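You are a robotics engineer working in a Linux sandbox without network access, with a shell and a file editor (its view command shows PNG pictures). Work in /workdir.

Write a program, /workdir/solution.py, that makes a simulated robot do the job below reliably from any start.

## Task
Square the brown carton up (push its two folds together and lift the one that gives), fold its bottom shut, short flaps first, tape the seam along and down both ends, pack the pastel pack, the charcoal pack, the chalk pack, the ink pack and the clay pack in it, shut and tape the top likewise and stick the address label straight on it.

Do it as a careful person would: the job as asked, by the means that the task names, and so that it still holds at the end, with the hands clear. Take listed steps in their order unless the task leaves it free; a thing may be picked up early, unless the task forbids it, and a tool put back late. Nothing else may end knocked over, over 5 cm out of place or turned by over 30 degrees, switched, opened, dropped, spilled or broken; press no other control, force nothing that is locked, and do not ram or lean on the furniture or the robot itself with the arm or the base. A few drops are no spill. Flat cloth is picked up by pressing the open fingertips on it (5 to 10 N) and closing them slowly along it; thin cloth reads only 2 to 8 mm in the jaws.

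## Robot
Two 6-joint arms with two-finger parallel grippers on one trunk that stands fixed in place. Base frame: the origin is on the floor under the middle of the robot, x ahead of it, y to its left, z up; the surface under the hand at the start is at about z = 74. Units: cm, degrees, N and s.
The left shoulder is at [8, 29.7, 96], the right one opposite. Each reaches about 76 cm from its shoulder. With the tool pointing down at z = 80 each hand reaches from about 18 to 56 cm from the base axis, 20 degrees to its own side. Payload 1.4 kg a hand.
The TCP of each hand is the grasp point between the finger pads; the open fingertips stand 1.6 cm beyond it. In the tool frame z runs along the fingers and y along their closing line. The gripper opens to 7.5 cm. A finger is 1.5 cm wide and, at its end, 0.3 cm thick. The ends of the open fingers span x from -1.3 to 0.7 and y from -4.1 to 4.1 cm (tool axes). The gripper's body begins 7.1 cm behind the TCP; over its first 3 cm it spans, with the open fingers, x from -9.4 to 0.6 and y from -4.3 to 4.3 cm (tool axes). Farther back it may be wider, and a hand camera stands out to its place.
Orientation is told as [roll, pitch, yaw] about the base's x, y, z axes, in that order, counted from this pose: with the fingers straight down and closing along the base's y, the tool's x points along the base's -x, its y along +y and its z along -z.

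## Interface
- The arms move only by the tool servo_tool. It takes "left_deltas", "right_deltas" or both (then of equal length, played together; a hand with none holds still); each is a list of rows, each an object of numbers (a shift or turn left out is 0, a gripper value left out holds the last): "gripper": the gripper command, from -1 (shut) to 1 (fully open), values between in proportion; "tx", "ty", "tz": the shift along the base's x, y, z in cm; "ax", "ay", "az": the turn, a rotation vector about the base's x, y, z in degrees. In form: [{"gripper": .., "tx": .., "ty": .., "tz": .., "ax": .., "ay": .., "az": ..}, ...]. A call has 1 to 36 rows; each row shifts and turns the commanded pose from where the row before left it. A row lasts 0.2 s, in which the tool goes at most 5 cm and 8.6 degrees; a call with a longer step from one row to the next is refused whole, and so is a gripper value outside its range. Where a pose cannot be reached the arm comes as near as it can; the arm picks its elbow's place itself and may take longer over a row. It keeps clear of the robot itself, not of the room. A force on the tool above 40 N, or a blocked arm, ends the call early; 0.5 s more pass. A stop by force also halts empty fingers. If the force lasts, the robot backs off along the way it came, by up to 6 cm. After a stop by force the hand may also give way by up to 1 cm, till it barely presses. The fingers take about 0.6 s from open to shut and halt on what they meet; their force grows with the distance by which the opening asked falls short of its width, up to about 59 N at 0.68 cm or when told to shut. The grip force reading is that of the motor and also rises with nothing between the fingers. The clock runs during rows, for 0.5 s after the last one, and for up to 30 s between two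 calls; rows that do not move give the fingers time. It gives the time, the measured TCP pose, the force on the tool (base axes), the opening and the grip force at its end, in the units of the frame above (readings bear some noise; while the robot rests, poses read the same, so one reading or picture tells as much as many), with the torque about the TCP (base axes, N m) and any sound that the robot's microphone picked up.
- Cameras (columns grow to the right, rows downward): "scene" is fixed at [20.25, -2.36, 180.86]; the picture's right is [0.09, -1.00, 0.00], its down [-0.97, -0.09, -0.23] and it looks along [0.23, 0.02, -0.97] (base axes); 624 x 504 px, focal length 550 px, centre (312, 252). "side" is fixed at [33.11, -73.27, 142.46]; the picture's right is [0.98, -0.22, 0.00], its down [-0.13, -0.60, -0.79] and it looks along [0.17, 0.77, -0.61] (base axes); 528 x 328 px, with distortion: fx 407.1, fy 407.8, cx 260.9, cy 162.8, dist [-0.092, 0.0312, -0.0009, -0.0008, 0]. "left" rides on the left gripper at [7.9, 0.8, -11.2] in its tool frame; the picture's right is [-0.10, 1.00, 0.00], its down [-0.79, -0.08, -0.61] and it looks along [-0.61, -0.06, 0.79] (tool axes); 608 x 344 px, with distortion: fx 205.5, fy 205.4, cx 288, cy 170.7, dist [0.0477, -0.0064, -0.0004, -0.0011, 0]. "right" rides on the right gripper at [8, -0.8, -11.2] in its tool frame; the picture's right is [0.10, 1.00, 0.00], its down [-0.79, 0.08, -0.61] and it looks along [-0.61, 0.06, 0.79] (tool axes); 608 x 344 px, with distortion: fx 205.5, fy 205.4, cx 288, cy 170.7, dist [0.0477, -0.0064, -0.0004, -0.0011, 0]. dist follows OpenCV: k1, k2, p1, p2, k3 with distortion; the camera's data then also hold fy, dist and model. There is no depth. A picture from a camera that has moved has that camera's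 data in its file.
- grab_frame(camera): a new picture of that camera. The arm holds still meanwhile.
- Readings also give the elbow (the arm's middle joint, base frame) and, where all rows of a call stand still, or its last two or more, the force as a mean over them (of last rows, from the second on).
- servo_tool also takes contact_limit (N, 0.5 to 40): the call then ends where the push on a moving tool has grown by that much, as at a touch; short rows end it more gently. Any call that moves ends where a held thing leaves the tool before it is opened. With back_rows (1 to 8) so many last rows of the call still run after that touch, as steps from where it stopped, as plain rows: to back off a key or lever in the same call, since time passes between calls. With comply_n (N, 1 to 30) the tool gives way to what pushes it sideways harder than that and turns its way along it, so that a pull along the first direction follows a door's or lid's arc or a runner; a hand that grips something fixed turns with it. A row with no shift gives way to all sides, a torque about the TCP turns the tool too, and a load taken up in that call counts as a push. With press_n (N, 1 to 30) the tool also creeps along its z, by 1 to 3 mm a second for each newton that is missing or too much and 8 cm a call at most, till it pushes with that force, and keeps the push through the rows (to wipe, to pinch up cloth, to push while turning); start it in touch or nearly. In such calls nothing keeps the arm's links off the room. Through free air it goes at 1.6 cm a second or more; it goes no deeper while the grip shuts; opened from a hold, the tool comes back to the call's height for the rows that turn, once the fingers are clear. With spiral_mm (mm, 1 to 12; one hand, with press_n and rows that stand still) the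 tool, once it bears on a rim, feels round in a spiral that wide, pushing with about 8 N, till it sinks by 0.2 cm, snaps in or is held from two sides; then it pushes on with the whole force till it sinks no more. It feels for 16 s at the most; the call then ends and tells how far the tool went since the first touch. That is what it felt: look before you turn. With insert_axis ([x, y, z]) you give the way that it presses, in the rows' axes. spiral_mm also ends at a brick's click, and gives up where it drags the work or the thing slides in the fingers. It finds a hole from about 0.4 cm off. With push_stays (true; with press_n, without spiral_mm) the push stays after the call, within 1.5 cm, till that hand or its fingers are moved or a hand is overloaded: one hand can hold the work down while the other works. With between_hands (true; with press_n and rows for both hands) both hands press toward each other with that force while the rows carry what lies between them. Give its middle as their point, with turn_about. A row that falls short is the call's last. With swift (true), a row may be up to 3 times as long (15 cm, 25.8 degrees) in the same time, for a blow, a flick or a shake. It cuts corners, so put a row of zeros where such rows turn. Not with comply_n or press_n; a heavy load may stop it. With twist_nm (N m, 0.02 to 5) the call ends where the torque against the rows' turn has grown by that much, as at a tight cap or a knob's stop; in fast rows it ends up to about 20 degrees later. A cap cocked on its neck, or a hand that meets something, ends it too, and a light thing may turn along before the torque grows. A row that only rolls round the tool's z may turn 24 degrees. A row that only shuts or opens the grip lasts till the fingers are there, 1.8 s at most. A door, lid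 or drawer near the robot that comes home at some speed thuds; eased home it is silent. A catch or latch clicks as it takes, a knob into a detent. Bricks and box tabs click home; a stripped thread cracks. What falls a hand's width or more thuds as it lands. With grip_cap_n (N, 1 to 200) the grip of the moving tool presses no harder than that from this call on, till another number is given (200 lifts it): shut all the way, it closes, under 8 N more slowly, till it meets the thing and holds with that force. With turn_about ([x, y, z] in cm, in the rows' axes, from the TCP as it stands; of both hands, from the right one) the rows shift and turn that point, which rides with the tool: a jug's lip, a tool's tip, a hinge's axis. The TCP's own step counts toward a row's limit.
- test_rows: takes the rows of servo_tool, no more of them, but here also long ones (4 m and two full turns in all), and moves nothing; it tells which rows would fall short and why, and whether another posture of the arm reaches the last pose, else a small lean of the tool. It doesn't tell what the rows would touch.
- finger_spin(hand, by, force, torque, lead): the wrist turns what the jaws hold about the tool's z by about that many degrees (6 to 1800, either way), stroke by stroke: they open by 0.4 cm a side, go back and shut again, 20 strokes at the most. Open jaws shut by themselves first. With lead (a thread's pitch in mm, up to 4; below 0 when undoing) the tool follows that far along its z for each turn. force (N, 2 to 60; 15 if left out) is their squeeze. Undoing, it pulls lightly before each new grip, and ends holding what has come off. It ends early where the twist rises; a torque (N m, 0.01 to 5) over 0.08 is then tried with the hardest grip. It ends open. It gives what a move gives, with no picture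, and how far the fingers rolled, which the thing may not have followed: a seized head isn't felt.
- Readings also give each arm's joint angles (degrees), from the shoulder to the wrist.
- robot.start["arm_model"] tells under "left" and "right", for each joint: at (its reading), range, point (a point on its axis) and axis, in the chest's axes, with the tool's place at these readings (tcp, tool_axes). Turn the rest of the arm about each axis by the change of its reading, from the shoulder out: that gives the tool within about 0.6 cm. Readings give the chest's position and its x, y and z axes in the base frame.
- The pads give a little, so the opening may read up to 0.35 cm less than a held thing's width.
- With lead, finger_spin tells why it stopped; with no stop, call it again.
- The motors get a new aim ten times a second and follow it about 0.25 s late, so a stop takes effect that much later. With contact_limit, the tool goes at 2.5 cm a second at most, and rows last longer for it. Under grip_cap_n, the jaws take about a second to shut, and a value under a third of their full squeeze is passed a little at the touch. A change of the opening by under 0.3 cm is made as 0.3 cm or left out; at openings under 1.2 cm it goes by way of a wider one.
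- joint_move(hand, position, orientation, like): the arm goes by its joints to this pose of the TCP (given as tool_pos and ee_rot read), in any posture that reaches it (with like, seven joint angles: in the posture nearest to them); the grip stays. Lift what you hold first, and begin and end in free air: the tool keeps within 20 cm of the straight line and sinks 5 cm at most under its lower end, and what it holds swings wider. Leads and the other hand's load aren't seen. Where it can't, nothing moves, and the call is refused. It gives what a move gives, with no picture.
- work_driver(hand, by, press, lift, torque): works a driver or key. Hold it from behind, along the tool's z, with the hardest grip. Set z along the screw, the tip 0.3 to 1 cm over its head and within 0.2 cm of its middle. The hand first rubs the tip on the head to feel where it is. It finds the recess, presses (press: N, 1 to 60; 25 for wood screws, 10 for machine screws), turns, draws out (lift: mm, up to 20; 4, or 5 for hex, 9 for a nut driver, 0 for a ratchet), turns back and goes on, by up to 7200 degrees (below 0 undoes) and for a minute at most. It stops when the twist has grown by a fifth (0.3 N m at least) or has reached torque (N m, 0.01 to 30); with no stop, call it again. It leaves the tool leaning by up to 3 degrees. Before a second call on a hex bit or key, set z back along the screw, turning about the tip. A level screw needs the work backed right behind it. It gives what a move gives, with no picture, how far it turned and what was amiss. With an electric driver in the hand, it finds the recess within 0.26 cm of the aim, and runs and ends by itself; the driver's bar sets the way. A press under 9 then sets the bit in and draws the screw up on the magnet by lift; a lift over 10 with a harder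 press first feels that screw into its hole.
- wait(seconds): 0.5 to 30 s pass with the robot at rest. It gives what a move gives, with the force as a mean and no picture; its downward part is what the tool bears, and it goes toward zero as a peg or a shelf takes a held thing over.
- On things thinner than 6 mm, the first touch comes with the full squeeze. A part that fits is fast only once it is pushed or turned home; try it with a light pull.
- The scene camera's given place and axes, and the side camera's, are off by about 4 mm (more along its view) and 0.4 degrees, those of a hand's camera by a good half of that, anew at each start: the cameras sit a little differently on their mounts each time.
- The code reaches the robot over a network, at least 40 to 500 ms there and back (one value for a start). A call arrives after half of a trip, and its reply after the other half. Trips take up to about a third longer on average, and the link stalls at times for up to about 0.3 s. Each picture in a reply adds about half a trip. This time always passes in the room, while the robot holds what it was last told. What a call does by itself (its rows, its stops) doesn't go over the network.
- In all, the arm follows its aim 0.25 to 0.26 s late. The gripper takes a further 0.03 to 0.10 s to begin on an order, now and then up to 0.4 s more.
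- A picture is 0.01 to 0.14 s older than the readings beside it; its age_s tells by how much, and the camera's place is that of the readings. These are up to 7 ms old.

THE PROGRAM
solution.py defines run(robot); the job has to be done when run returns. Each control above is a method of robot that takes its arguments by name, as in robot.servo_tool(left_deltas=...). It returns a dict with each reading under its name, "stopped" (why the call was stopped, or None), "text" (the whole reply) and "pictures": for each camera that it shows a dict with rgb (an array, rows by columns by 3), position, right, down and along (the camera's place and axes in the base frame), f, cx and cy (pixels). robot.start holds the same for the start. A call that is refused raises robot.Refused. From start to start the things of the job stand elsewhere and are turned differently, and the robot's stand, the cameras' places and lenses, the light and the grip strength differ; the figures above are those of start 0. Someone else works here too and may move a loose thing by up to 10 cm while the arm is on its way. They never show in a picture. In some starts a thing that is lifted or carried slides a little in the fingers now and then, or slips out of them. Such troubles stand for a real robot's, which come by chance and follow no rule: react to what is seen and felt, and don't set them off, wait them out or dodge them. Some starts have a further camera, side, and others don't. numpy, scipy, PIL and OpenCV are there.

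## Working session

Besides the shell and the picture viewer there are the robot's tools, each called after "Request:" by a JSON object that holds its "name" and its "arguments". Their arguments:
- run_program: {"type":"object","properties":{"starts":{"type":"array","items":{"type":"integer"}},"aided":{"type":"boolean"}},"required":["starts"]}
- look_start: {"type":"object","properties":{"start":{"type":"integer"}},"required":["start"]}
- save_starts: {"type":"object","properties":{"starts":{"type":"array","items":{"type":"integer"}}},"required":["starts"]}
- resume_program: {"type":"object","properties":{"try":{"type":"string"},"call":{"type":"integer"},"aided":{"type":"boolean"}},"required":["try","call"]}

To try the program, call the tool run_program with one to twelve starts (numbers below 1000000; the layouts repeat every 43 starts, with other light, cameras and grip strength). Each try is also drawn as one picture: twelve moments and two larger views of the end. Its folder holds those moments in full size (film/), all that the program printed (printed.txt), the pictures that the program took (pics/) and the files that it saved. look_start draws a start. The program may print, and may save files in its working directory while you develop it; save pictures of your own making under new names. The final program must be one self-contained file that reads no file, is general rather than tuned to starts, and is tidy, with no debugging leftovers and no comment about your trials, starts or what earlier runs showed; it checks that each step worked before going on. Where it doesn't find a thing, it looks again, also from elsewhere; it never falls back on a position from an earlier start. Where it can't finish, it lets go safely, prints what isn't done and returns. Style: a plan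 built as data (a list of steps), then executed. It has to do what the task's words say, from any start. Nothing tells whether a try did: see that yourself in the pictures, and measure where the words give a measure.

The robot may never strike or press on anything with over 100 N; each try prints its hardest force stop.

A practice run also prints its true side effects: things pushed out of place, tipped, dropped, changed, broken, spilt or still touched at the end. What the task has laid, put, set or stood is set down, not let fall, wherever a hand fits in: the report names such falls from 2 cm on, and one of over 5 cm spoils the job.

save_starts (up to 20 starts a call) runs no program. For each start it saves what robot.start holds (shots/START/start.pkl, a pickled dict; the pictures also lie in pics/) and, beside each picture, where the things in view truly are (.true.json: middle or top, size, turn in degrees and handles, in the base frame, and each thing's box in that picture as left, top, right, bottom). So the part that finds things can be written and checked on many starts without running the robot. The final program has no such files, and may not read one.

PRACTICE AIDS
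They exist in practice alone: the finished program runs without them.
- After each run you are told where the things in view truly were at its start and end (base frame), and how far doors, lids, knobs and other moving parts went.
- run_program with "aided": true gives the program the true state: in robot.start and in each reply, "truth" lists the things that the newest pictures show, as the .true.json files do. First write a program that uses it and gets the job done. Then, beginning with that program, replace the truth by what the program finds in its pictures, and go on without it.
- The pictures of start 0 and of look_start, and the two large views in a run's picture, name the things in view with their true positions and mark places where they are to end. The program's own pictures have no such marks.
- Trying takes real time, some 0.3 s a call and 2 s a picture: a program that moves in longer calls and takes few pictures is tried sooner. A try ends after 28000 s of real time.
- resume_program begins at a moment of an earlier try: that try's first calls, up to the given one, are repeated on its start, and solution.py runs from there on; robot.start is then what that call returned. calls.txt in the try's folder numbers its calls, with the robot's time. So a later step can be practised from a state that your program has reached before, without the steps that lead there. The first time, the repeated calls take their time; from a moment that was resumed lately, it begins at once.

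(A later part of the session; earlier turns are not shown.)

View /workdir/v/m.png

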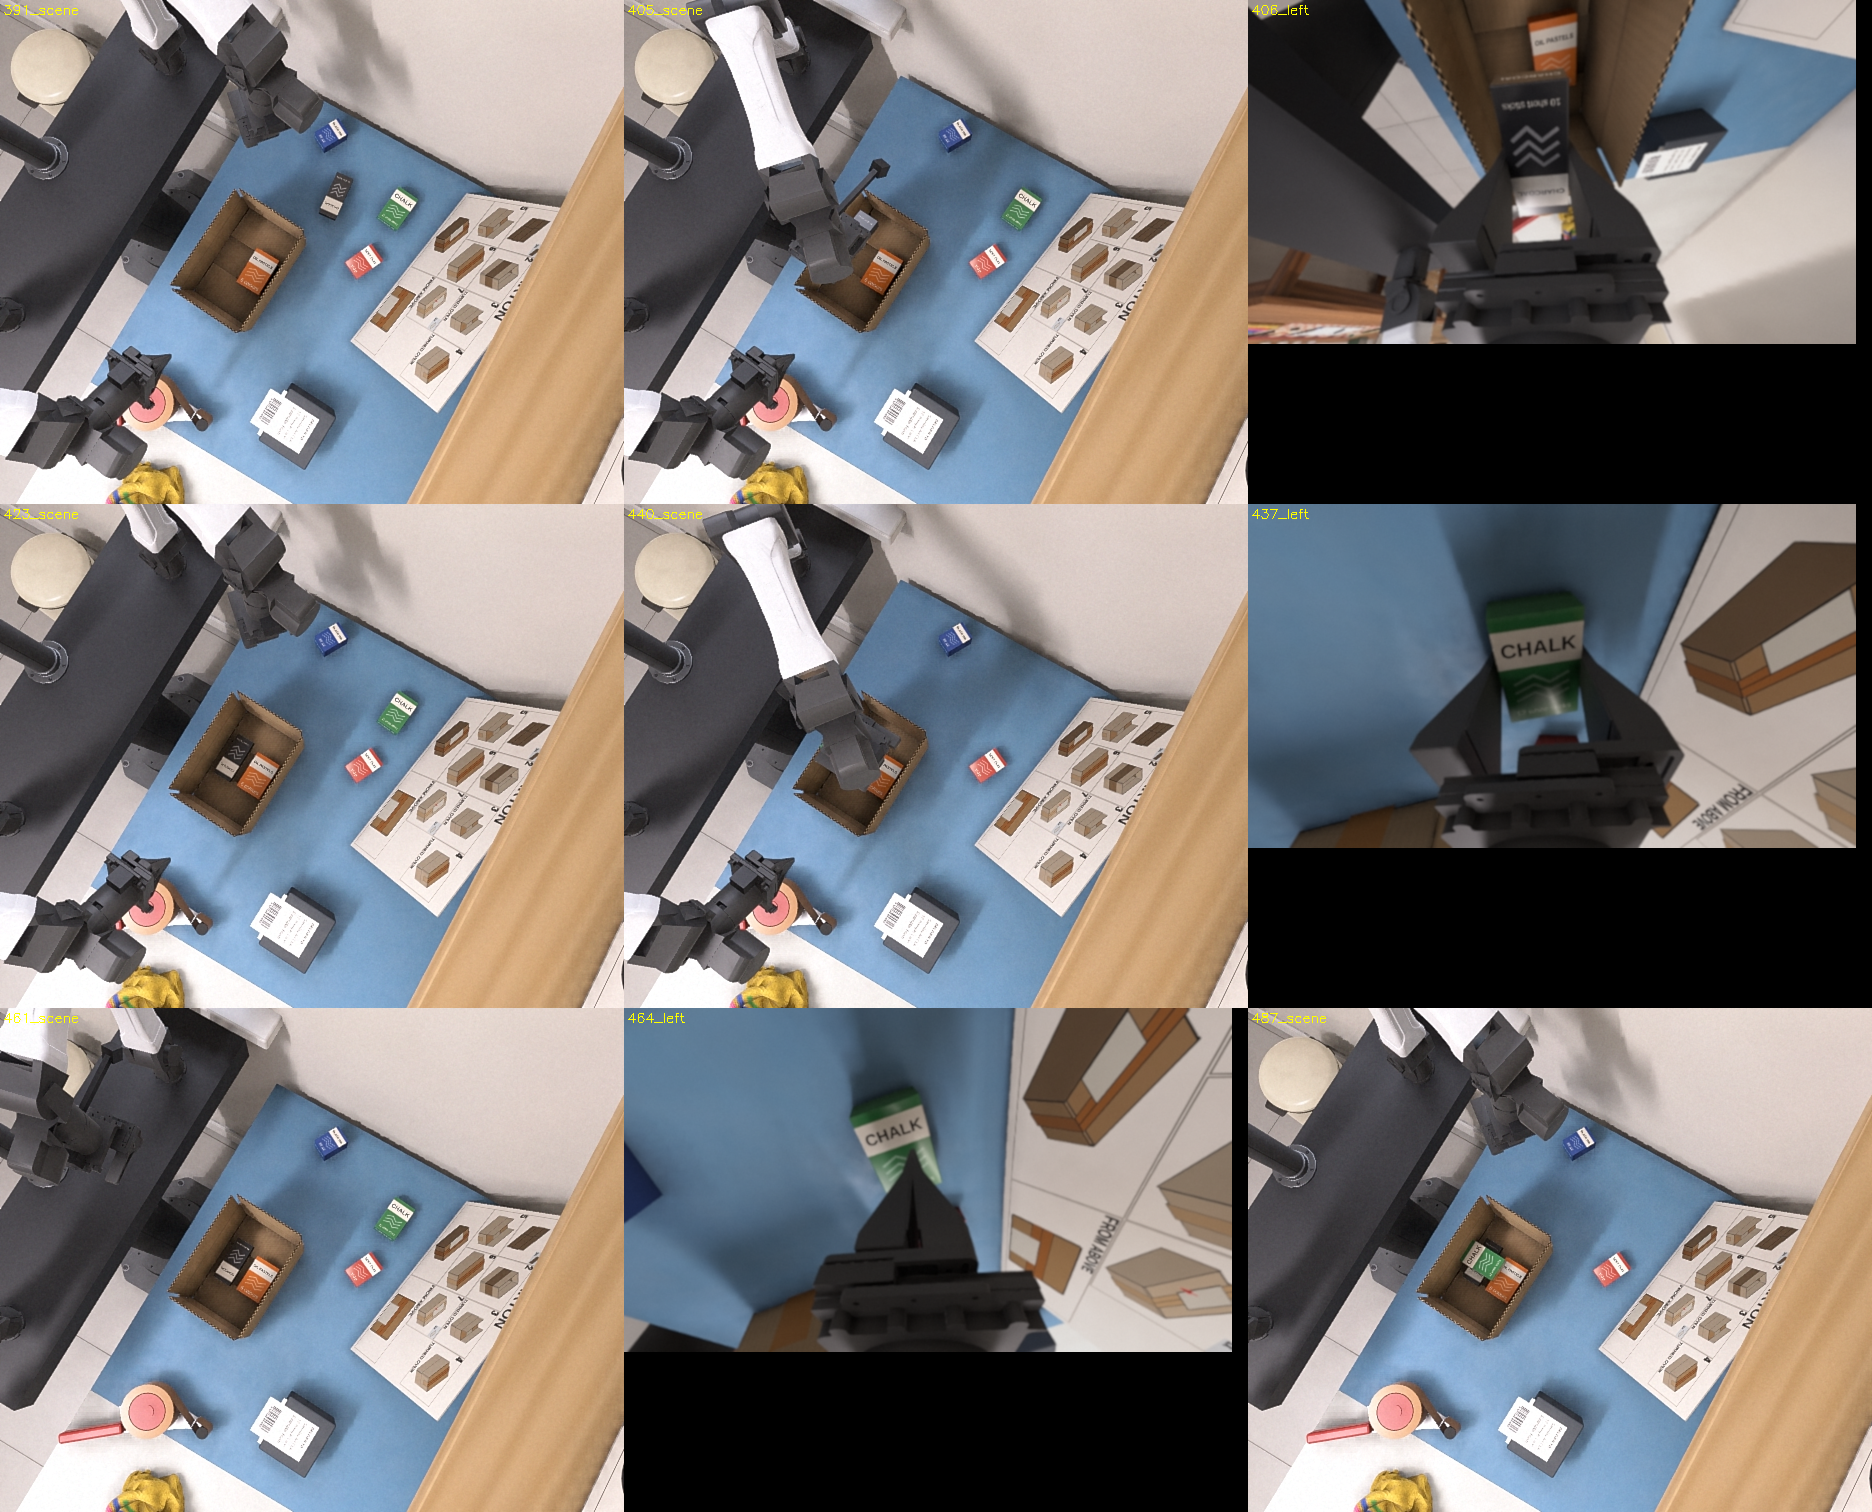

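```bash
cd /workdir; cat parts/p8_packs.py
```

```text
# ---------------------------------------------------------------- the packs

PAD, HOVER = vec(-0.3, 0, 0.9), 1.2
# Two stacks in the middle, clear of the short flaps' swing: how far across a pack goes in and ends, the height of what
# is beneath it, and its turn. It goes a little farther than there is room, so that the light carton's wall comes to lie against the hand.
BERTHS = {"pastel": (1.5, 4.7, 74.8, 0), "charcoal": (-1.8, -4.5, 74.8, 0), "chalk": (-2.3, -3.9, 77, 90),
          "ink": (3.4, 4.5, 77.2, 0), "clay": (-2.6, -4, 79.8, 90)}
SWING_ROOM = {"ink": 1, "clay": 1.5}  # how far off the middle the upper packs may lie


def pack_pose(top, yaw, pitch=0, roll=0):
    return placing(PAD, top - Z, turn(Z, yaw) @ turn(X, roll) @ turn(Y, -pitch) @ DOWN)


def pack_opening(name):
    return min(PACKS[name][1][1] + 2.6, OPEN)


def grasp_pose(name, place, grasp):
    """The pose that takes a pack; a grasp is (yaw from the pack's, pitch, roll)."""
    return pack_pose(at_height(place, TABLE + PACKS[name][1][2]), place[2] + grasp[0], *grasp[1:])


def grasp_room(job, name, place, grasp):
    """How much more room a grasp leaves the left arm than it needs."""
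    poses, width = [backed(grasp_pose(name, place, grasp), by) for by in (0, 5)], pack_opening(name)
    joints, gap = job.room("left", poses, width, (name, "table"))
    centres, radii = arm_balls("left", inverse("left", *stacked(poses))[0], hand_balls(width))
    beside = min((block_distance(job.solids[tall], centres) - radii).min() for tall in ("carton", "board"))
    body = body_gap("left", told("left", *stacked(poses), job.errors["left"]), hand_balls(width)).min()
    return min(joints / 4 - 1, gap - 0.4, beside - 2.3, body - 2.3)


def pack_grasp(job, name, place):
    """The most upright grasp with which the left hand can take a pack, if there is one. After a failure it asks for more room."""
    grasps = [(flip, pitch, roll) for pitch in (0, 5, -5, 10, -10, 15, -15) for roll in (0, 5, -5, 10, -10) for flip in (0, 180)]
    grasps.sort(key=lambda grasp: abs(grasp[1]) + 2 * abs(grasp[2]))
    return next((grasp for grasp in grasps if grasp_room(job, name, place, grasp) > 0.3 * job.failures), None)


def lane(job, name, way):
    """Points that cover what a pack sweeps on a way."""
    return np.vstack([footprint(job.places[name] + share * way, PACKS[name][1]) for share in np.linspace(0.2, 1, 7)])


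def drag_ways(job, name, near, avoid):
    """Shifts that bring a pack clear of the work place and of circles to avoid, and near if need be; the best first."""
    place, ways, circles = job.places[name], [], np.array([(*job.work, 16), *avoid])
    for x in np.arange(job.front + 7, 70, 2):
        for y in range(12, 44, 2):
            way, reach = vec(x - place[0], y - place[1], 0), norm(vec(x, y) - arm_base("left")[:2])
            end = footprint(place + way, PACKS[name][1])
            if 24 < reach < (51 if near else 64) and norm(way) > 2 and (norm(end[:, None, :2] - circles[:, :2]) > circles[:, 2]).all():
                on_way, at_end = job.gap(lane(job, name, way), name), job.gap(end, name)
                if at_end > 0.5:
                    ways.append((norm(way) + 0.7 * max(0, reach - 47) + 8 * max(0, 3 - at_end) + 12 * max(0, 1 - on_way), *way))
    return [vec(*way[1:]) for way in sorted(ways)[:80]]


def plan_drag(job, name, near, avoid):
    """The pose with the shut fingertips on a pack's top, and the way to draw it, if there is one.

    Best are steep fingers, which do not slide, on the rear of the top, where they do not tip it.
    """
    place, size = job.places[name], PACKS[name][1]
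    outward, ways = heading(at_height(place, 0) - arm_base("left")), drag_ways(job, name, near, avoid)
    for leans, rear, gap in (((10, 20, 30, 39), 1, 1.5), ((30, 36, 41, 0, -15), 0.4, 1),
                             ((20, 30, 36, 41, 0, -15), 0, 0.3), ((60, 66), 1, 0.3)):
        rotations = np.array([leaning(outward + aside, lean, roll)
                              for lean in leans for aside in (0, 25, -25, 60) for roll in (0, 60, -60, 105, -105)])
        for way in ways:
            rim = ((size[:2] / 2 - 0.9) / (abs(unit(way) @ turn(Z, place[2])[:, :2]) + 1e-6)).min()
            heel = at_height(place, TABLE + size[2]) - rear * rim * unit(way)
            points = heel + np.array([2.5 * Z, *np.linspace(0 * Z, way, 6)])[:, None] - rotations @ TIP
            q, margins = inverse("left", points, np.broadcast_to(rotations, (*points.shape, 3)))
            ignore = (name, "table", *PACKS) if gap < 1 else (name, "table")
            free = (margins.min(0) > 1.5) & (job.clearance("left", q, 0, ignore, other=False).min(0) > gap)
            if free.any() and (not near or pack_grasp(job, name, place + way)):
                return placing(TIP, heel, rotations[free.argmax()]), way
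    return None, None


def drag(job, name, near=False, avoid=(), first=True):
    """Draws a pack out of the way, or near; or else the pack that hinders this. Tells whether the hand could get at one."""
    place, (start, way) = job.places[name], plan_drag(job, name, near, avoid)
    swept, room = (lane(job, name, 0 * Z), 5) if start is None else (lane(job, name, way), 0)
    others = PACKS.keys() & job.solids.keys() - {name}
    gap, nearest = min([(block_distance(job.solids[each], swept).min(), each) for each in others], default=(9, None))
    if first and gap < room and drag(job, nearest, avoid=[*avoid, *[(x, y, room + 2.5) for x, y, _ in swept]], first=False):
        return True
    if start is None:
        return False
    job.travel("left", shifted(start, 2.5 * Z), width=0, hold=1)
    if job.seek_near(name) > 1.5:
        return True
    start = shifted(start, (job.places[name] - place) * (1, 1, 0))
    job.line("left", shifted(job.aim["left"], start[0] + 1.5 * Z - job.pose("left")[0]), speed=1, hold=1)
    job.settle("left", start[0] + 1.5 * Z, 0.25, 1)
    lag = (job.aim["left"][0] - job.pose("left")[0]) * (1, 1, 0)
    job.line("left", shifted(start, lag), pushing("left", shifted(start, lag), TIP, -5 * Z), speed=0.6, hold=1)
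    dbg(job, "drag", name, place, way, np.degrees(np.arccos(-start[1][2, 2])), turn_between(DOWN, start[1]))
    level = job.spot("left", TIP)[2]
    for share in np.linspace(0, 1, int(norm(way) / 4) + 2)[1:]:
        job.line("left", pushing("left", shifted(start, share * way), TIP, 2.5 * unit(way) - 5 * Z), speed=1.2)
        if abs(job.spot("left", TIP)[2] - level) > 0.8:
            break
    job.line("left", job.pose("left"), shifted(job.pose("left"), 4 * Z), speed=1.5, hold=1)
    dbg(job, "dragged", name, job.spot("left", TIP), "slide")
    job.note(name, place + way)
    job.seek_near(name)
    return True


def clear_work_place(job):
    """Draws aside the packs that lie where the carton is to stand, or behind that."""
    for name in PACKS:
        for tried in range(4):
            if job.places[name][1] < job.work[1] + 9.5 or norm(footprint(job.places[name], PACKS[name][1])[:, :2] - job.work).min() < 12.5:
                drag(job, name, first=tried < 2)


def clear_left_fold(job):
    """Draws aside the packs that would keep the left hand from its fold."""
    place = choose_flat_place(job)
    for name in PACKS:
        if fold_room(job, place)[0] > fold_room(job, place, name)[0] + 1.5:
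            drag(job, name, avoid=[(*on(place, (22, 0, 0))[:2], 7)], first=False)


def reach_for(job, name):
    """Brings the open left hand over a pack, drawing that near first if need be. Tells the pose that takes it."""
    for tried in range(9):
        known = job.places[name]
        grasp = pack_grasp(job, name, known)
        if grasp is not None:
            job.travel("left", backed(grasp_pose(name, known, grasp), 4.5), width=pack_opening(name), hold=2)
            moved, place = job.seek_near(name), job.places[name]
            if moved < 1.5 and abs(place[2] - known[2]) < 15 and grasp_room(job, name, place, grasp) > -0.5:
                dbg(job, "grasp", grasp)
                return grasp_pose(name, place, grasp)
        elif not drag(job, name, near=True, first=tried < 3):
            break
    raise Failed(f"the {name} pack cannot be reached")


def seize(job, name):
    """Takes a pack from the table. Tells how far its middle lies from the pads, along it."""
    size, pose = PACKS[name][1], reach_for(job, name)
    over = backed(pose, 2.8)
    job.line("left", shifted(over, job.aim["left"][0] - job.pose("left")[0]), speed=1.5, hold=1)
    job.settle("left", over[0], 0.2)
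    job.shift("left", pose[0] - over[0], speed=0.6, hold=1)
    job.settle("left", pose[0], 0.35, 1)
    job.grip("left", 0, grip_cap_n=12)
    if abs(job.width("left") - size[1]) > 0.5:
        raise Failed(f"the fingers missed the {name} pack")
    place = find_pack(job.view("left"), name, around(job.places[name], 8))
    point, rotation = job.pose("left")
    offset = 0 if place is None else (at_height(place, point[2]) - point - rotation @ PAD) @ unit(rotation[:, 0] * (1, 1, 0))
    dbg(job, "seized", name, job.width("left"), offset, "pack")
    job.forget(name)
    job.hold("left", name, np.array([(x * size[0], 0, size[2] / 2, 2.8) for x in (-0.25, 0.25)]))
    job.pack_taken_at = pose
    job.line("left", backed(job.aim["left"], 5), speed=2)
    return np.clip(offset, -1, 1)


def put_pack_back(job):
    name, pose = job.held["left"], job.pack_taken_at
    job.travel("left", backed(pose, 6), hold=1)
    job.line("left", backed(pose, 2), backed(pose, -0.1), speed=0.7, hold=1)
    job.grip("left", pack_opening(name))
    job.hold("left", None)
    job.note(name, job.places[name])
    job.line("left", backed(pose, 6))


def reachable(pose):
    """The pose, tipped away from the left shoulder as far as the arm needs to reach it."""
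    axis = np.cross(pose[0] - arm_base("left"), Z)
    tipped = [placing(PAD, pose[0] + pose[1] @ PAD, turn(axis, angle) @ pose[1]) for angle in range(0, 40, 2)]
    return next((option for option in tipped if margin("left", option) > 3), tipped[-1])


def berth_pose(job, name, s, b, z):
    """The pose that holds a pack's top so far along and across the carton, at a height; the hand leans away from the wall."""
    place, (_, aside, _, twist) = job.places["carton"], BERTHS[name]
    top = on(place, (s, -b - job.off_across, z))
    return reachable(pack_pose(top, place[2] + twist - 180, 0, 0 if twist else 10 * np.sign(aside)))


def sight_carton(job, name):
    """Learns how far across from its known place the left hand's camera, between the long flaps, sees the carton."""
    place, size, (point, rotation), view = job.places["carton"], PACKS[name][1], job.pose("left"), job.view("left")
    view.blank(block(point + rotation[:, 2] * size[2] / 2, size / 2 + 0.4, rotation))
    seen = find_brown(view, lambda values: carton_shape(values, UPRIGHT, job.flaps), place, 0.3)
    dbg(job, "carton from the hand", None if seen is None else (at_height(seen - place, 0) @ np.array(axes(place)).T, seen[2:] - place[2:]))
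    if seen is not None and abs(seen[2] - place[2]) < 10:
        job.off_across = np.clip(at_height(seen - place, 0) @ axes(place)[1], -2.5, 2.5)


def lower_pack(job, name, way, leeway):
    """Lowers a pack through points (along, across, height), and lets go of it if it gets down to within the leeway."""
    start, *way = [berth_pose(job, name, *point) for point in way]
    job.line("left", start, speed=2, hold=1)
    job.settle("left", start[0], 0.3, 1)
    lag = (job.aim["left"][0] - job.pose("left")[0]) * (1, 1, 0)
    dbg(job, "entry", name, lag, "pack")
    job.line("left", *[shifted(pose, lag) for pose in way], speed=1.2, spin=5, hold=1)
    dbg(job, "lowered", name, job.pose("left")[0] - way[-1][0], job.force("left"), "pack")
    job.settle("left", way[-1][0], 0.3, 1)
    job.shift("left", -1.5 * Z, speed=0.7, hold=1)
    dbg(job, "stowed", name, job.pose("left")[0][2] - way[-1][0][2] + HOVER, job.force("left"), "pack")
    if job.pose("left")[0][2] < way[-1][0][2] - HOVER + leeway:
        job.grip("left", PACKS[name][1][1] + 0.9)
        job.hold("left", None)
    out = backed((job.pose("left")[0], way[-1][1]), 3.2)
    job.line("left", out, *[pose for pose in way[-3::-1] if pose[0][2] > out[0][2]], shifted(start, Z / 2), speed=2)


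def stow(job, name, offset):
    """Puts the pack in the hand into the carton, the hand's body before its camera. Where it is held up, it tries a little to the side."""
    size, (entry, aside, floor, twist) = PACKS[name][1], BERTHS[name]
    low, s = floor + size[2] + HOVER, np.clip(-0.05 - offset, -1.1, 0.7)
    if twist:
        way = np.array([(0, entry + offset / 2, 86.5), (0, aside, 85.2), (0, aside, low)])
    else:
        way = np.array([(1.5, entry, 86.5), (1.5, entry, 84.2), (-0.8, entry, 83.6), (s, aside, max(82, low)), (s, aside, low)])
    over = partial(berth_pose, job, name, *way[0, :2])
    for _ in range(3):
        job.travel("left", over(94.5 + size[2]), hold=2)
        if not job.moved("carton"):
            break
    if not twist:
        sight_carton(job, name)
    job.line("left", over(94.5 + size[2]), over(91), speed=2)
    for nudge, leeway in ((0, 1.7), (0.9, 1.4), (-0.9, 1.2), (1.8, 1.2)):
        if job.held["left"]:
            lower_pack(job, name, way + nudge * np.sign(aside) * Y, leeway)
    job.line("left", over(97), speed=2)
    if job.held["left"]:
        raise Failed("the hand did not get down into the carton")


def inside(job, name):
    """Whether a pack is seen in the carton: by the scene camera, or else by its colour from above. Shaded card can pass for orange."""
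    carton, view, colour = job.find("carton"), job.view(), PACKS[name][0]
    place = find_pack(view, name, around(carton, 11), BERTHS[name][2])
    dbg(job, "berth", name, None if place is None else (at_height(place, 0) - at_height(carton, 0)) @ np.array(axes(carton)).T, "pack")
    if colour == "orange" and job.seek(view, name):
        return False
    if place is not None:
        return True
    job.travel("left", berth_pose(job, "pastel", 0, 1.5, 98), hold=2)
    share, count = job.view("left").share([corners(standing(carton, (20, 13, 6), TABLE + 1))], colour)
    dbg(job, "from above", share * count)
    job.travel("left", ASIDE)
    return share * count > 450


def pack(job, name):
    if name not in job.solids and inside(job, name):
        return
    steer(job, 90, 2.2)
    job.find(name)
    stow(job, name, seize(job, name))
    job.travel("left", ASIDE)
    if not inside(job, name) and job.seek(job.view(), name):
        raise Failed(f"the {name} pack is not in the carton")


def clear_swing(job, end):
    """Draws the upper pack that is most in a short flap's way from that end of the carton, with shut fingertips on its top."""
    def lies(name):
        place = find_pack(view, name, around(carton, 11), BERTHS[name][2])
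        return vec(end, 0.8 * BERTHS[name][1]) if place is None else np.array(axes(carton)) @ at_height(place - carton[:3], 0)

    def on_top(by, up=0):
        return berth_pose(job, name, min(s + 0.8 * end, 1.2) - by * end, np.clip(b + 0.4, -3.4, 4.5), BERTHS[name][2] + size[2] + 1.7 + up)

    job.park(*SIDE)
    carton, view = job.find("carton"), job.view()
    name = max(SWING_ROOM, key=lambda each: end * lies(each)[0] - SWING_ROOM[each])
    (s, b), size, inward = lies(name), PACKS[name][1], -end * axes(carton)[0]
    dbg(job, "in the swing", name, s, b, "pack")
    job.travel("left", on_top(0, 14), width=0, hold=1)
    job.line("left", on_top(0, 2), speed=2, hold=1)
    job.settle("left", on_top(0, 2)[0], 0.3, 1)
    job.line("left", on_top(0), pushing("left", on_top(0), TIP, -6 * Z), speed=0.6, hold=1)
    start, way, lead = job.spot("left", TIP), np.clip(end * s + 0.2, 1, 2.5), 0
    dbg(job, "pressed", name, job.pose("left")[0] - on_top(0)[0], "pack")
    for _ in range(3):
        if (missing := way - (job.spot("left", TIP) - start) @ inward) > 0.25:
            lead += 0.8 * missing
            job.line("left", pushing("left", on_top(lead), TIP, 2 * inward - 6 * Z), speed=0.6, hold=1)
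            dbg(job, "drawn", name, job.spot("left", TIP) - start, "pack")
    job.line("left", job.pose("left"), shifted(job.pose("left"), 2.5 * Z), on_top(way, 14), speed=2)
    dbg(job, "cleared", name, way, "pack")
```

```bash
cd /workdir; cat parts/p1_motion.py; sed -n 385,430p runs/151_start136/calls.txt; cat runs/151_start136/printed.txt
```

```text
# ---------------------------------------------------------------- the arms

UPPER_ARM, FOREARM, WRIST, HAND, HAND_OFFSET, ELBOW_KINK = 26.4, 25.22, 7.4, 16.63, 4.4, 13.76
JOINT_LOW, JOINT_HIGH = vec(-148, -88, 27, -88, 2, -118), vec(173, 118, 175, 88, 178, 118)
JOINT_STIFFNESS = vec(80, 80, 80, 10, 10, 10) * 100
OPEN, NO_LOAD, GUN_SAG, OUT_OF_REACH = 7.5, np.zeros((0, 4)), 5, "out of reach"


def arm_base(hand):
    return vec(6, 30 * SIDE[hand], 96)


def forward(hand, q):
    """Tool point, tool axes and the chain shoulder, elbow, wrist, hand for joint angles (..., 6)."""
    s = SIDE[hand]
    q1, q2, q3, q4, q5, q6 = (q[..., i, None] for i in range(6))
    out = cos(q1) * X - s * sin(q1) * Y
    side = np.cross(Z, out)
    shoulder = arm_base(hand) + 2 * out
    elbow = shoulder + UPPER_ARM * (sin(q2) * out + cos(q2) * Z)
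    wrist = elbow + FOREARM * (sin(q2 + q3 - ELBOW_KINK) * out + cos(q2 + q3 - ELBOW_KINK) * Z)
    link = sin(q2 + q3 + q4) * out + cos(q2 + q3 + q4) * Z
    root = wrist + WRIST * link
    z = sin(q5) * link - s * cos(q5) * side
    across = sin(q5) * side + s * cos(q5) * link
    y = cos(q6) * across - s * sin(q6) * np.cross(z, across)
    x = np.cross(y, z)
    return root + HAND * z + HAND_OFFSET * x, np.stack([x, y, z], -1), (shoulder, elbow, wrist, root)


def inverse(hand, point, rotation):
    """Joint angles for poses, and their margin in degrees; an arm near full stretch has little margin, too."""
    s = SIDE[hand]
    x, y, z = (rotation[..., i] for i in range(3))
    d = point - HAND * z - HAND_OFFSET * x - arm_base(hand)
    out = unit(d * (1, 1, 0))
    side = np.cross(Z, out)
    swing = np.degrees(np.arcsin(np.clip((z * side).sum(-1), -1, 1)))
    pitch = np.degrees(np.arctan2(-z[..., 2], (z * out).sum(-1)))
    link = cos(pitch)[..., None] * out - sin(pitch)[..., None] * Z
    u, v = (d * out).sum(-1) - 2 - WRIST * cos(pitch), d[..., 2] + WRIST * sin(pitch)
    span = np.hypot(u, v)
    bend = np.degrees(np.arccos(np.clip((span ** 2 - UPPER_ARM ** 2 - FOREARM ** 2) / (2 * UPPER_ARM * FOREARM), -1, cos(14.5))))
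    q2 = np.degrees(np.arctan2(u, v) - np.arctan2(FOREARM * sin(bend), UPPER_ARM + FOREARM * cos(bend)))
    q3 = bend + ELBOW_KINK
    across = cos(swing)[..., None] * side - sin(swing)[..., None] * link
    roll = np.degrees(np.arctan2((np.cross(across, y) * z).sum(-1), (across * y).sum(-1)))
    q = np.stack([-s * heading(d), q2, q3, pitch - q2 - q3 + 90, 90 + s * swing, -s * roll], -1)
    slack = UPPER_ARM + FOREARM - span
    return q, np.minimum(np.minimum(q - JOINT_LOW, JOINT_HIGH - q).min(-1), 2.5 * (slack - 0.4))


def stacked(poses):
    return np.array([pose[0] for pose in poses]), np.array([pose[1] for pose in poses])


def truly(hand, q, errors):
    """The pose of an arm that reads these joint angles, given the errors of its six joints and of its place."""
    return shifted(forward(hand, q + errors[:6]), errors[6:])


def told(hand, points, rotations, errors):
    """The joint angles that an arm with these errors reads at true poses."""
    return inverse(hand, points - errors[6:], rotations)[0] - errors[:6]


def commands(hand, poses, errors):
    """What to ask of an arm with these errors; at a joint's limit, the tool's turn gives way."""
    points, rotations = stacked(poses)
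    for _ in range(3):
        q = np.clip(told(hand, points, rotations, errors), JOINT_LOW + 1, JOINT_HIGH - 1)
        rotations = truly(hand, q, errors)[1]
    return list(zip(*forward(hand, q)[:2]))


def pushing(hand, pose, spot, force):
    """The aim with which the soft joints bring a spot of the tool to bear with this force at this pose."""
    q = inverse(hand, *pose)[0]
    point, rotation, _ = forward(hand, q + np.vstack([np.zeros(6), 0.01 * np.eye(6)]))
    spots = point + rotation @ spot
    torque = (spots[1:] - spots[0]) @ force / np.radians(0.01)
    return forward(hand, np.clip(q + np.degrees(torque / JOINT_STIFFNESS), JOINT_LOW + 1, JOINT_HIGH - 1))[:2]


def bearing(hand, spot, point, rotation, force):
    """The aim with which a spot of the tool bears on a point with this force."""
    return pushing(hand, placing(spot, point, rotation), spot, force)


def hand_balls(width):
    """Balls (x, y, z, radius) in tool axes that fill the gripper and its camera."""
    finger = [(-0.3, 0.2, 1.0, 0.6), (-0.6, 0.3, -0.8, 1.0), (-2.2, 0.3, -1.0, 0.7), (-0.8, 0.7, -3.2, 1.3),
              (-3.8, 0.5, -3.4, 1.2), (-1.0, 0.9, -5.8, 1.5), (-4.0, 0.8, -5.8, 1.5), (-6.6, 0.6, -6.0, 1.3)]
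    balls = [(x, s * (y + width / 2), z, r) for x, y, z, r in finger for s in (-1, 1)]
    balls += [(x, y, -8.8, 1.8) for x in (-1.2, -4.4, -7.6) for y in (-3, 0, 3)]
    balls += [(-4.4, 0, -12.5, 3.3), (1.5, 0, -12, 1.0), (4.5, 0, -12, 1.0), (8.5, 0, -12.2, 2.0)]
    return np.array(balls)


def arm_balls(hand, q, balls):
    """Centres (..., n, 3) and radii (n) of the balls of a whole arm."""
    point, rotation, (shoulder, elbow, wrist, root) = forward(hand, q)
    motor = root + 5.2 * np.cross(unit(root - wrist), unit(np.cross(Z, wrist - arm_base(hand))))
    links = [elbow + f * (wrist - elbow) for f in (0, 0.25, 0.5, 0.75, 1)] + [root, motor, (shoulder + elbow) / 2]
    tool = point[..., None, :] + balls[:, :3] @ np.swapaxes(rotation, -1, -2)
    return np.concatenate([np.stack(links, -2), tool], -2), np.r_[5, 4, 3.6, 3.6, 4, 4, 3.4, 4.5, balls[:, 3]]


def block(centre, half, rotation=np.eye(3)):
    return vec(*centre), rotation, vec(*half)


def block_distance(solid, points):
    centre, rotation, half = solid
    d = np.abs((points - centre) @ rotation) - half
    return norm(np.maximum(d, 0)) + np.minimum(d.max(-1), 0)


BODY = {"body plate": block((-4, 0, 82.5), (20.5, 45, 3.7)), "body mast": block((-4.4, 0, 130), (2.5, 2.5, 45)),
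        **{f"body {hand}": block(arm_base(hand) - 4 * Z, (5, 4.5, 7.2)) for hand in SIDE}}


def body_gap(hand, q, balls):
    """The least gap between an arm and the robot's body, or between its hand and its own upper arm."""
    centres, radii = arm_balls(hand, q, balls)
    shoulder, elbow = (point[..., None, :] for point in forward(hand, q)[2][:2])
    tool = centres[..., -len(balls):, :] - shoulder
    share = np.clip((tool * (elbow - shoulder)).sum(-1, keepdims=True) / UPPER_ARM ** 2, 0, 1)
    gaps = [block_distance(solid, centres) - radii for solid in BODY.values()]
    return np.concatenate(gaps + [norm(tool - share * (elbow - shoulder)) - balls[:, 3] - 3.3], -1).min(-1)


def part_way(a, b, share):
    return a[0] + share * (b[0] - a[0]), Rotation.from_rotvec(share * turn_between(a[1], b[1]), degrees=True).as_matrix() @ a[1]


def paced(hand, way):
    """A pose for each row of a way through four sets of joint angles, slower at its ends."""
    f = np.linspace(0, 3, 241)
    q = np.array([np.interp(f, range(4), joint) for joint in way.T]).T
    points, rotations, _ = forward(hand, q)
    spins = Rotation.from_matrix(rotations[1:] @ np.swapaxes(rotations[:-1], 1, 2)).magnitude()
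    rows = np.max([norm(np.diff(points, axis=0)) / 4.6, np.degrees(spins) / 8, np.abs(np.diff(q, axis=0)).max(1) / 10], 0)
    rows = np.r_[0, np.cumsum(rows * np.interp(f[1:], (0, 0.3, 2.6, 3), (1.6, 1, 1, 1.8)) + 1e-6)]
    marks = np.interp(np.linspace(0, rows[-1], int(rows[-1]) + 2)[1:], rows, f)
    return list(zip(*forward(hand, np.array([np.interp(marks, range(4), joint) for joint in way.T]).T)[:2]))


class Rig:
    """Moves the arms, and knows what they must keep clear of."""

    def __init__(self, robot):
        self.robot, self.reading, self.sounds = robot, robot.start, ""
        self.adrift = set()
        self.errors = dict.fromkeys(SIDE, np.zeros(9))
        self.aim, self.asked = ({hand: self.read_pose(hand) for hand in SIDE} for _ in range(2))
        self.held, self.load = dict.fromkeys(SIDE), dict.fromkeys(SIDE, NO_LOAD)
        self.solids = {"table": block((80, 0, TABLE - 5), (70, 120, 5)), **BODY}
        self.random = np.random.default_rng(0)

    def read_pose(self, hand):
        rotation = Rotation.from_euler("xyz", self.reading[hand + "_ee_rot"], degrees=True).as_matrix()
        return vec(*self.reading[hand + "_tool_pos"]), rotation @ DOWN

    def corrected(self, hand, pose):
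        return truly(hand, inverse(hand, *pose)[0], self.errors[hand])

    def pose(self, hand):
        return self.corrected(hand, self.read_pose(hand))

    def spot(self, hand, spot):
        point, rotation = self.pose(hand)
        return point + rotation @ spot

    def width(self, hand):
        return self.reading[hand + "_width"]

    def force(self, hand):
        return vec(*self.reading[hand + "_force"])

    def hold(self, hand, name, balls=NO_LOAD):
        """Keeps what a hand carries, and its bulk as balls in tool axes."""
        self.held[hand], self.load[hand] = name, balls

    def call(self, control, **arguments):
        reply = getattr(self.robot, control)(**arguments)
        self.sounds += "".join(line for line in reply["text"].splitlines() if "heard" in line)
        if "left_tool_pos" in reply:
            self.reading = reply
        return reply

    def wait(self, seconds):
        self.call("wait", seconds=seconds)

    def rows(self, hand, path):
        """The rows that lead a hand through poses, and what it has been asked after none, one and more of them."""
        rows, asked = [], [self.asked[hand]]
        for pose in commands(hand, path, self.errors[hand]):
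            shift, spin = pose[0] - asked[-1][0], turn_between(asked[-1][1], pose[1])
            share = 1 / max(1, norm(shift) / 4.95, norm(spin) / 8.5)
            rows.append(dict(zip(("tx", "ty", "tz", "ax", "ay", "az"), (share * np.r_[shift, spin]).round(4).tolist())))
            asked.append(part_way(asked[-1], pose, share))
        return rows, asked

    def play(self, paths, widths=None, hold=0, may_stop=False, **options):
        """Runs the hands through lists of poses, a row each. Where they may stop, it tells why they did.

        A hand goes on where it grazes the edge of its reach, and where a thing that it only pushed leaves its open fingers.
        """
        count, done, lost = max(len(path) for path in paths.values()) + hold, 0, 0
        paths = {hand: path + path[-1:] * (count - len(path)) for hand, path in paths.items()}
        while done < count:
            parts = {hand: self.rows(hand, path[done:done + 36]) for hand, path in paths.items()}
            for hand, width in (widths or {}).items():
                parts[hand][0][0]["gripper"] = float(np.clip(2 * width / OPEN - 1, -1, 1))
            reply = self.call("servo_tool", **{hand + "_deltas": rows for hand, (rows, _) in parts.items()}, **options)
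            short = re.search(r"(left|right) hand out of reach.*?row (\d+):.*?short by ([\d.]+) cm and ([\d.]+)", reply["text"])
            played, stop = int(short[2]) if short else min(36, count - done), reply["stopped"]
            done += played
            for hand, (_, asked) in parts.items():
                self.aim[hand], self.asked[hand] = paths[hand][done - 1], asked[played]
            if stop:
                self.take_up()
            elif short:
                hand, lost = short[1], lost + float(short[3]) + float(short[4]) / 5 + 0.2
                self.adrift.add(hand)
                if lost > 3 or "other arm" in short[0]:
                    stop, self.asked[hand] = OUT_OF_REACH, parts[hand][1][played - 1]
                    self.aim[hand] = self.corrected(hand, self.asked[hand])
            if stop:
                gone = re.search(r"row (\d+) \((left|right) hand\): the held thing left", stop)
                if gone and not self.held[gone[2]] and self.width(gone[2]) > 1:
                    done -= max(played - int(gone[1]), 1)
                elif may_stop:
                    return stop
                else:
                    raise Failed(f"the move was stopped: {stop}")
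        return None

    def take_up(self):
        """Goes on from where the hands are read to be, as the robot does after a stop."""
        for hand in SIDE:
            self.aim[hand], self.asked[hand] = self.pose(hand), self.read_pose(hand)
            self.adrift.add(hand)

    def strayed(self, hand):
        """Whether a hand is farther from what it was asked than its load explains."""
        (point, rotation), asked = self.read_pose(hand), self.asked[hand]
        return max(norm(point - asked[0]), norm(turn_between(rotation, asked[1])) / 2.5) > (11 if self.held[hand] == "gun" else 3.8)

    def in_free_air(self, hand):
        return self.clearance(hand, inverse(hand, *stacked([self.aim[hand], self.pose(hand)]))[0]).min() > 2

    def rejoin(self, hand):
        """Gives a hand that was stopped, has fallen short or has strayed a known command again, if it is in free air."""
        if (hand in self.adrift or self.strayed(hand)) and self.in_free_air(hand):
            pose = self.read_pose(hand) if self.strayed(hand) else self.asked[hand]
            dbg(self, "STRAYED" if self.strayed(hand) else "rejoin", hand, self.read_pose(hand)[0] - self.asked[hand][0], turn_between(self.asked[hand][1], self.read_pose(hand)[1]))
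            with suppress(self.robot.Refused):
                self.call("joint_move", hand=hand, position=pose[0].tolist(), like=self.reading[hand + "_joint angles"],
                          orientation=Rotation.from_matrix(pose[1] @ DOWN).as_euler("xyz", degrees=True).tolist())
                self.aim[hand], self.asked[hand] = self.corrected(hand, pose), pose
                self.adrift.discard(hand)

    def follow(self, ways, speed=3.0, spin=7.0, **options):
        """Moves the hands together on straight lines through lists of poses."""
        paths = {hand: [self.aim[hand]] for hand in ways}
        for goals in zip(*ways.values()):
            count = 1
            for hand, goal in zip(ways, goals):
                last = paths[hand][-1]
                joints = np.abs(inverse(hand, *goal)[0] - inverse(hand, *last)[0]).max()
                count = max(count, norm(goal[0] - last[0]) / speed, norm(turn_between(last[1], goal[1])) / spin, joints / 9)
            for hand, goal in zip(ways, goals):
                last = paths[hand][-1]
                paths[hand] += [part_way(last, goal, share) for share in np.linspace(0, 1, int(count + 1.9999))[1:]]
        return self.play({hand: path[1:] for hand, path in paths.items()}, **options)

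    def line(self, hand, *poses, width=None, **options):
        return self.follow({hand: poses}, widths=None if width is None else {hand: width}, **options)

    def shift(self, hand, by, **options):
        return self.line(hand, shifted(self.aim[hand], by), **options)

    def grip(self, hand, width, **options):
        if self.line(hand, self.aim[hand], width=width, hold=3, may_stop=True, **options):
            self.wait(0.5)

    def settle(self, hand, point, within=0.2, tries=2):
        """Takes out what friction and load leave between the tool and a point."""
        for _ in range(tries):
            error = point - self.pose(hand)[0]
            if norm(error) > within:
                self.shift(hand, np.clip(error, -3, 3), hold=1, may_stop=True)

    def gaps(self, hand, q, width=None, ignore=(), other=True):
        """The gaps between an arm, with its load, and each of the solids, the robot's body and the other arm."""
        balls = np.vstack([hand_balls(self.width(hand) if width is None else width), self.load[hand]])
        centres, radii = arm_balls(hand, q, balls)
        if self.held[hand] == "gun":
            load = slice(-len(self.load[hand]), None)
            centres, radii = np.concatenate([centres, centres[..., load, :] - GUN_SAG * Z], -2), np.r_[radii, radii[load]]
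        gaps = [(block_distance(solid, centres) - radii).min(-1) for name, solid in self.solids.items()
                if not name.startswith(ignore)]
        gaps.append(body_gap(hand, told(hand, *forward(hand, q)[:2], self.errors[hand]), balls[:len(hand_balls(0))]) - 0.7)
        if other:
            far = "right" if hand == "left" else "left"
            balls = np.vstack([hand_balls(self.width(far)), self.load[far]])
            others, sizes = arm_balls(far, inverse(far, *self.pose(far))[0], balls)
            squares = (centres ** 2).sum(-1)[..., None] + (others ** 2).sum(-1) - 2 * centres @ others.T
            gaps.append((np.sqrt(np.maximum(squares, 0)) - radii[:, None] - sizes).min((-1, -2)) - 3.5)
        return np.array(gaps)

    def clearance(self, *arm, **options):
        return self.gaps(*arm, **options).min(0)

    def route(self, hand, goal, width):
        """Joint angles through which an arm gets to a pose with room to spare."""
        (start, _), (end, margin) = inverse(hand, *self.aim[hand]), inverse(hand, *goal)
        if margin < 0:
            raise Failed(f"the {hand} arm cannot reach {goal[0].round()}")
        ends = self.gaps(hand, np.array([[start, end]]), width) - 0.3
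        f = np.linspace(0, 1, 25)
        wanted = np.minimum(3, np.minimum(ends[..., :1] + 8 * f, ends[..., 1:] + 8 * (1 - f)))
        mix = np.array([np.interp(f, (0, 1 / 3, 2 / 3, 1), row) for row in np.eye(4)]).T
        best = straight = start + np.linspace(0, 1, 4)[:, None] * (end - start)
        cost, short, shortenings = np.inf, np.inf, 0
        for spread in (0, 10, 15, 25, 25, 15, 30, 10, 20, 10, 30, 10, 5):
            ways = best + np.zeros((60 if spread else 1, 1, 1))
            if short < 0.2:
                ways, spread = ways[:30] + self.random.uniform(0, 0.6, (30, 4, 6)) * (straight - best), 3
                shortenings += 1
            ways[:, 1:3] += spread * self.random.normal(size=(len(ways), 1, 6)) * (0.7, 1, 1, 1, 1, 0.5)
            ways[:, 1:3] += spread * self.random.normal(size=(len(ways), 2, 6)) * 0.4
            ways[:, 1:3] = np.clip(ways[:, 1:3], JOINT_LOW + (5, 60, 32, 2, 8, 0), JOINT_HIGH - (5, 5, 4, 2, 8, 0))
            ways[:, 1:3, 2] = np.maximum(ways[:, 1:3, 2], 75 - ways[:, 1:3, 1])
            lack = np.maximum(wanted - self.gaps(hand, mix @ ways, width), 0).max((0, -1))
            costs = 500 * np.maximum(lack, 0.15) + norm(np.diff(ways, axis=1)).sum(-1)
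            if costs.min() < cost:
                best, cost, short = ways[costs.argmin()], costs.min(), lack[costs.argmin()]
            if short < 0.2 and (shortenings == 4 or abs(best - straight).max() < 10):
                break
        if short > 2:
            raise Failed(f"the {hand} arm finds no free way to {goal[0].round()}")
        return best

    def travel(self, hand, goal, width=None, hold=0):
        """Moves a hand through free air, round what is in the way."""
        for _ in range(3):
            self.rejoin(hand)
            way = self.route(hand, goal, None if width is None else max(width, self.width(hand)))
            stop = self.play({hand: paced(hand, way)}, None if width is None else {hand: width}, hold, may_stop=True)
            if not stop and self.strayed(hand):
                dbg(self, "STRAYED at end", hand, self.read_pose(hand)[0] - self.asked[hand][0], turn_between(self.asked[hand][1], self.read_pose(hand)[1]))
                stop = OUT_OF_REACH if self.in_free_air(hand) else f"the {hand} hand is held up"
            if stop != OUT_OF_REACH:
                break
        if stop:
            raise Failed(f"the move was stopped: {stop}")
        self.rejoin(hand)

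385 666.5 s servo_tool
386 668.1 s servo_tool
387 670.6 s servo_tool
388 672.2 s servo_tool
389 675.1 s servo_tool
390 675.1 s grab_frame
391 675.8 s grab_frame
392 677.6 s grab_frame
393 678.2 s grab_frame
394 682.2 s servo_tool
395 682.2 s grab_frame
396 685.4 s servo_tool
397 685.4 s grab_frame
398 687.4 s servo_tool
399 688.4 s servo_tool
400 689.4 s servo_tool
401 691.1 s servo_tool
402 692.1 s servo_tool
403 694.9 s servo_tool
404 695.2 s grab_frame
405 697.6 s servo_tool
406 703.0 s servo_tool
407 703.1 s grab_frame
408 705.5 s servo_tool
409 706.9 s servo_tool
410 707.8 s servo_tool
411 709.8 s servo_tool
412 711.0 s servo_tool
413 712.5 s servo_tool
414 713.3 s servo_tool
415 715.7 s servo_tool
416 717.3 s servo_tool
417 720.9 s servo_tool
418 722.0 s servo_tool
419 723.0 s joint_move
420 724.4 s servo_tool
421 727.0 s servo_tool
422 728.5 s servo_tool
423 729.9 s servo_tool
424 734.4 s servo_tool
425 735.4 s joint_move
426 740.8 s servo_tool
427 740.9 s grab_frame
428 741.6 s grab_frame
429 748.7 s servo_tool
430 748.8 s grab_frame
Could not pack the chalk pack: the move was stopped: stopped in row 4 (left hand): the force on the tool passed its limit at 109 N (the readings are from after the stop); the commanded pose is now the measured one
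The carton is packed, taped and labelled.
```

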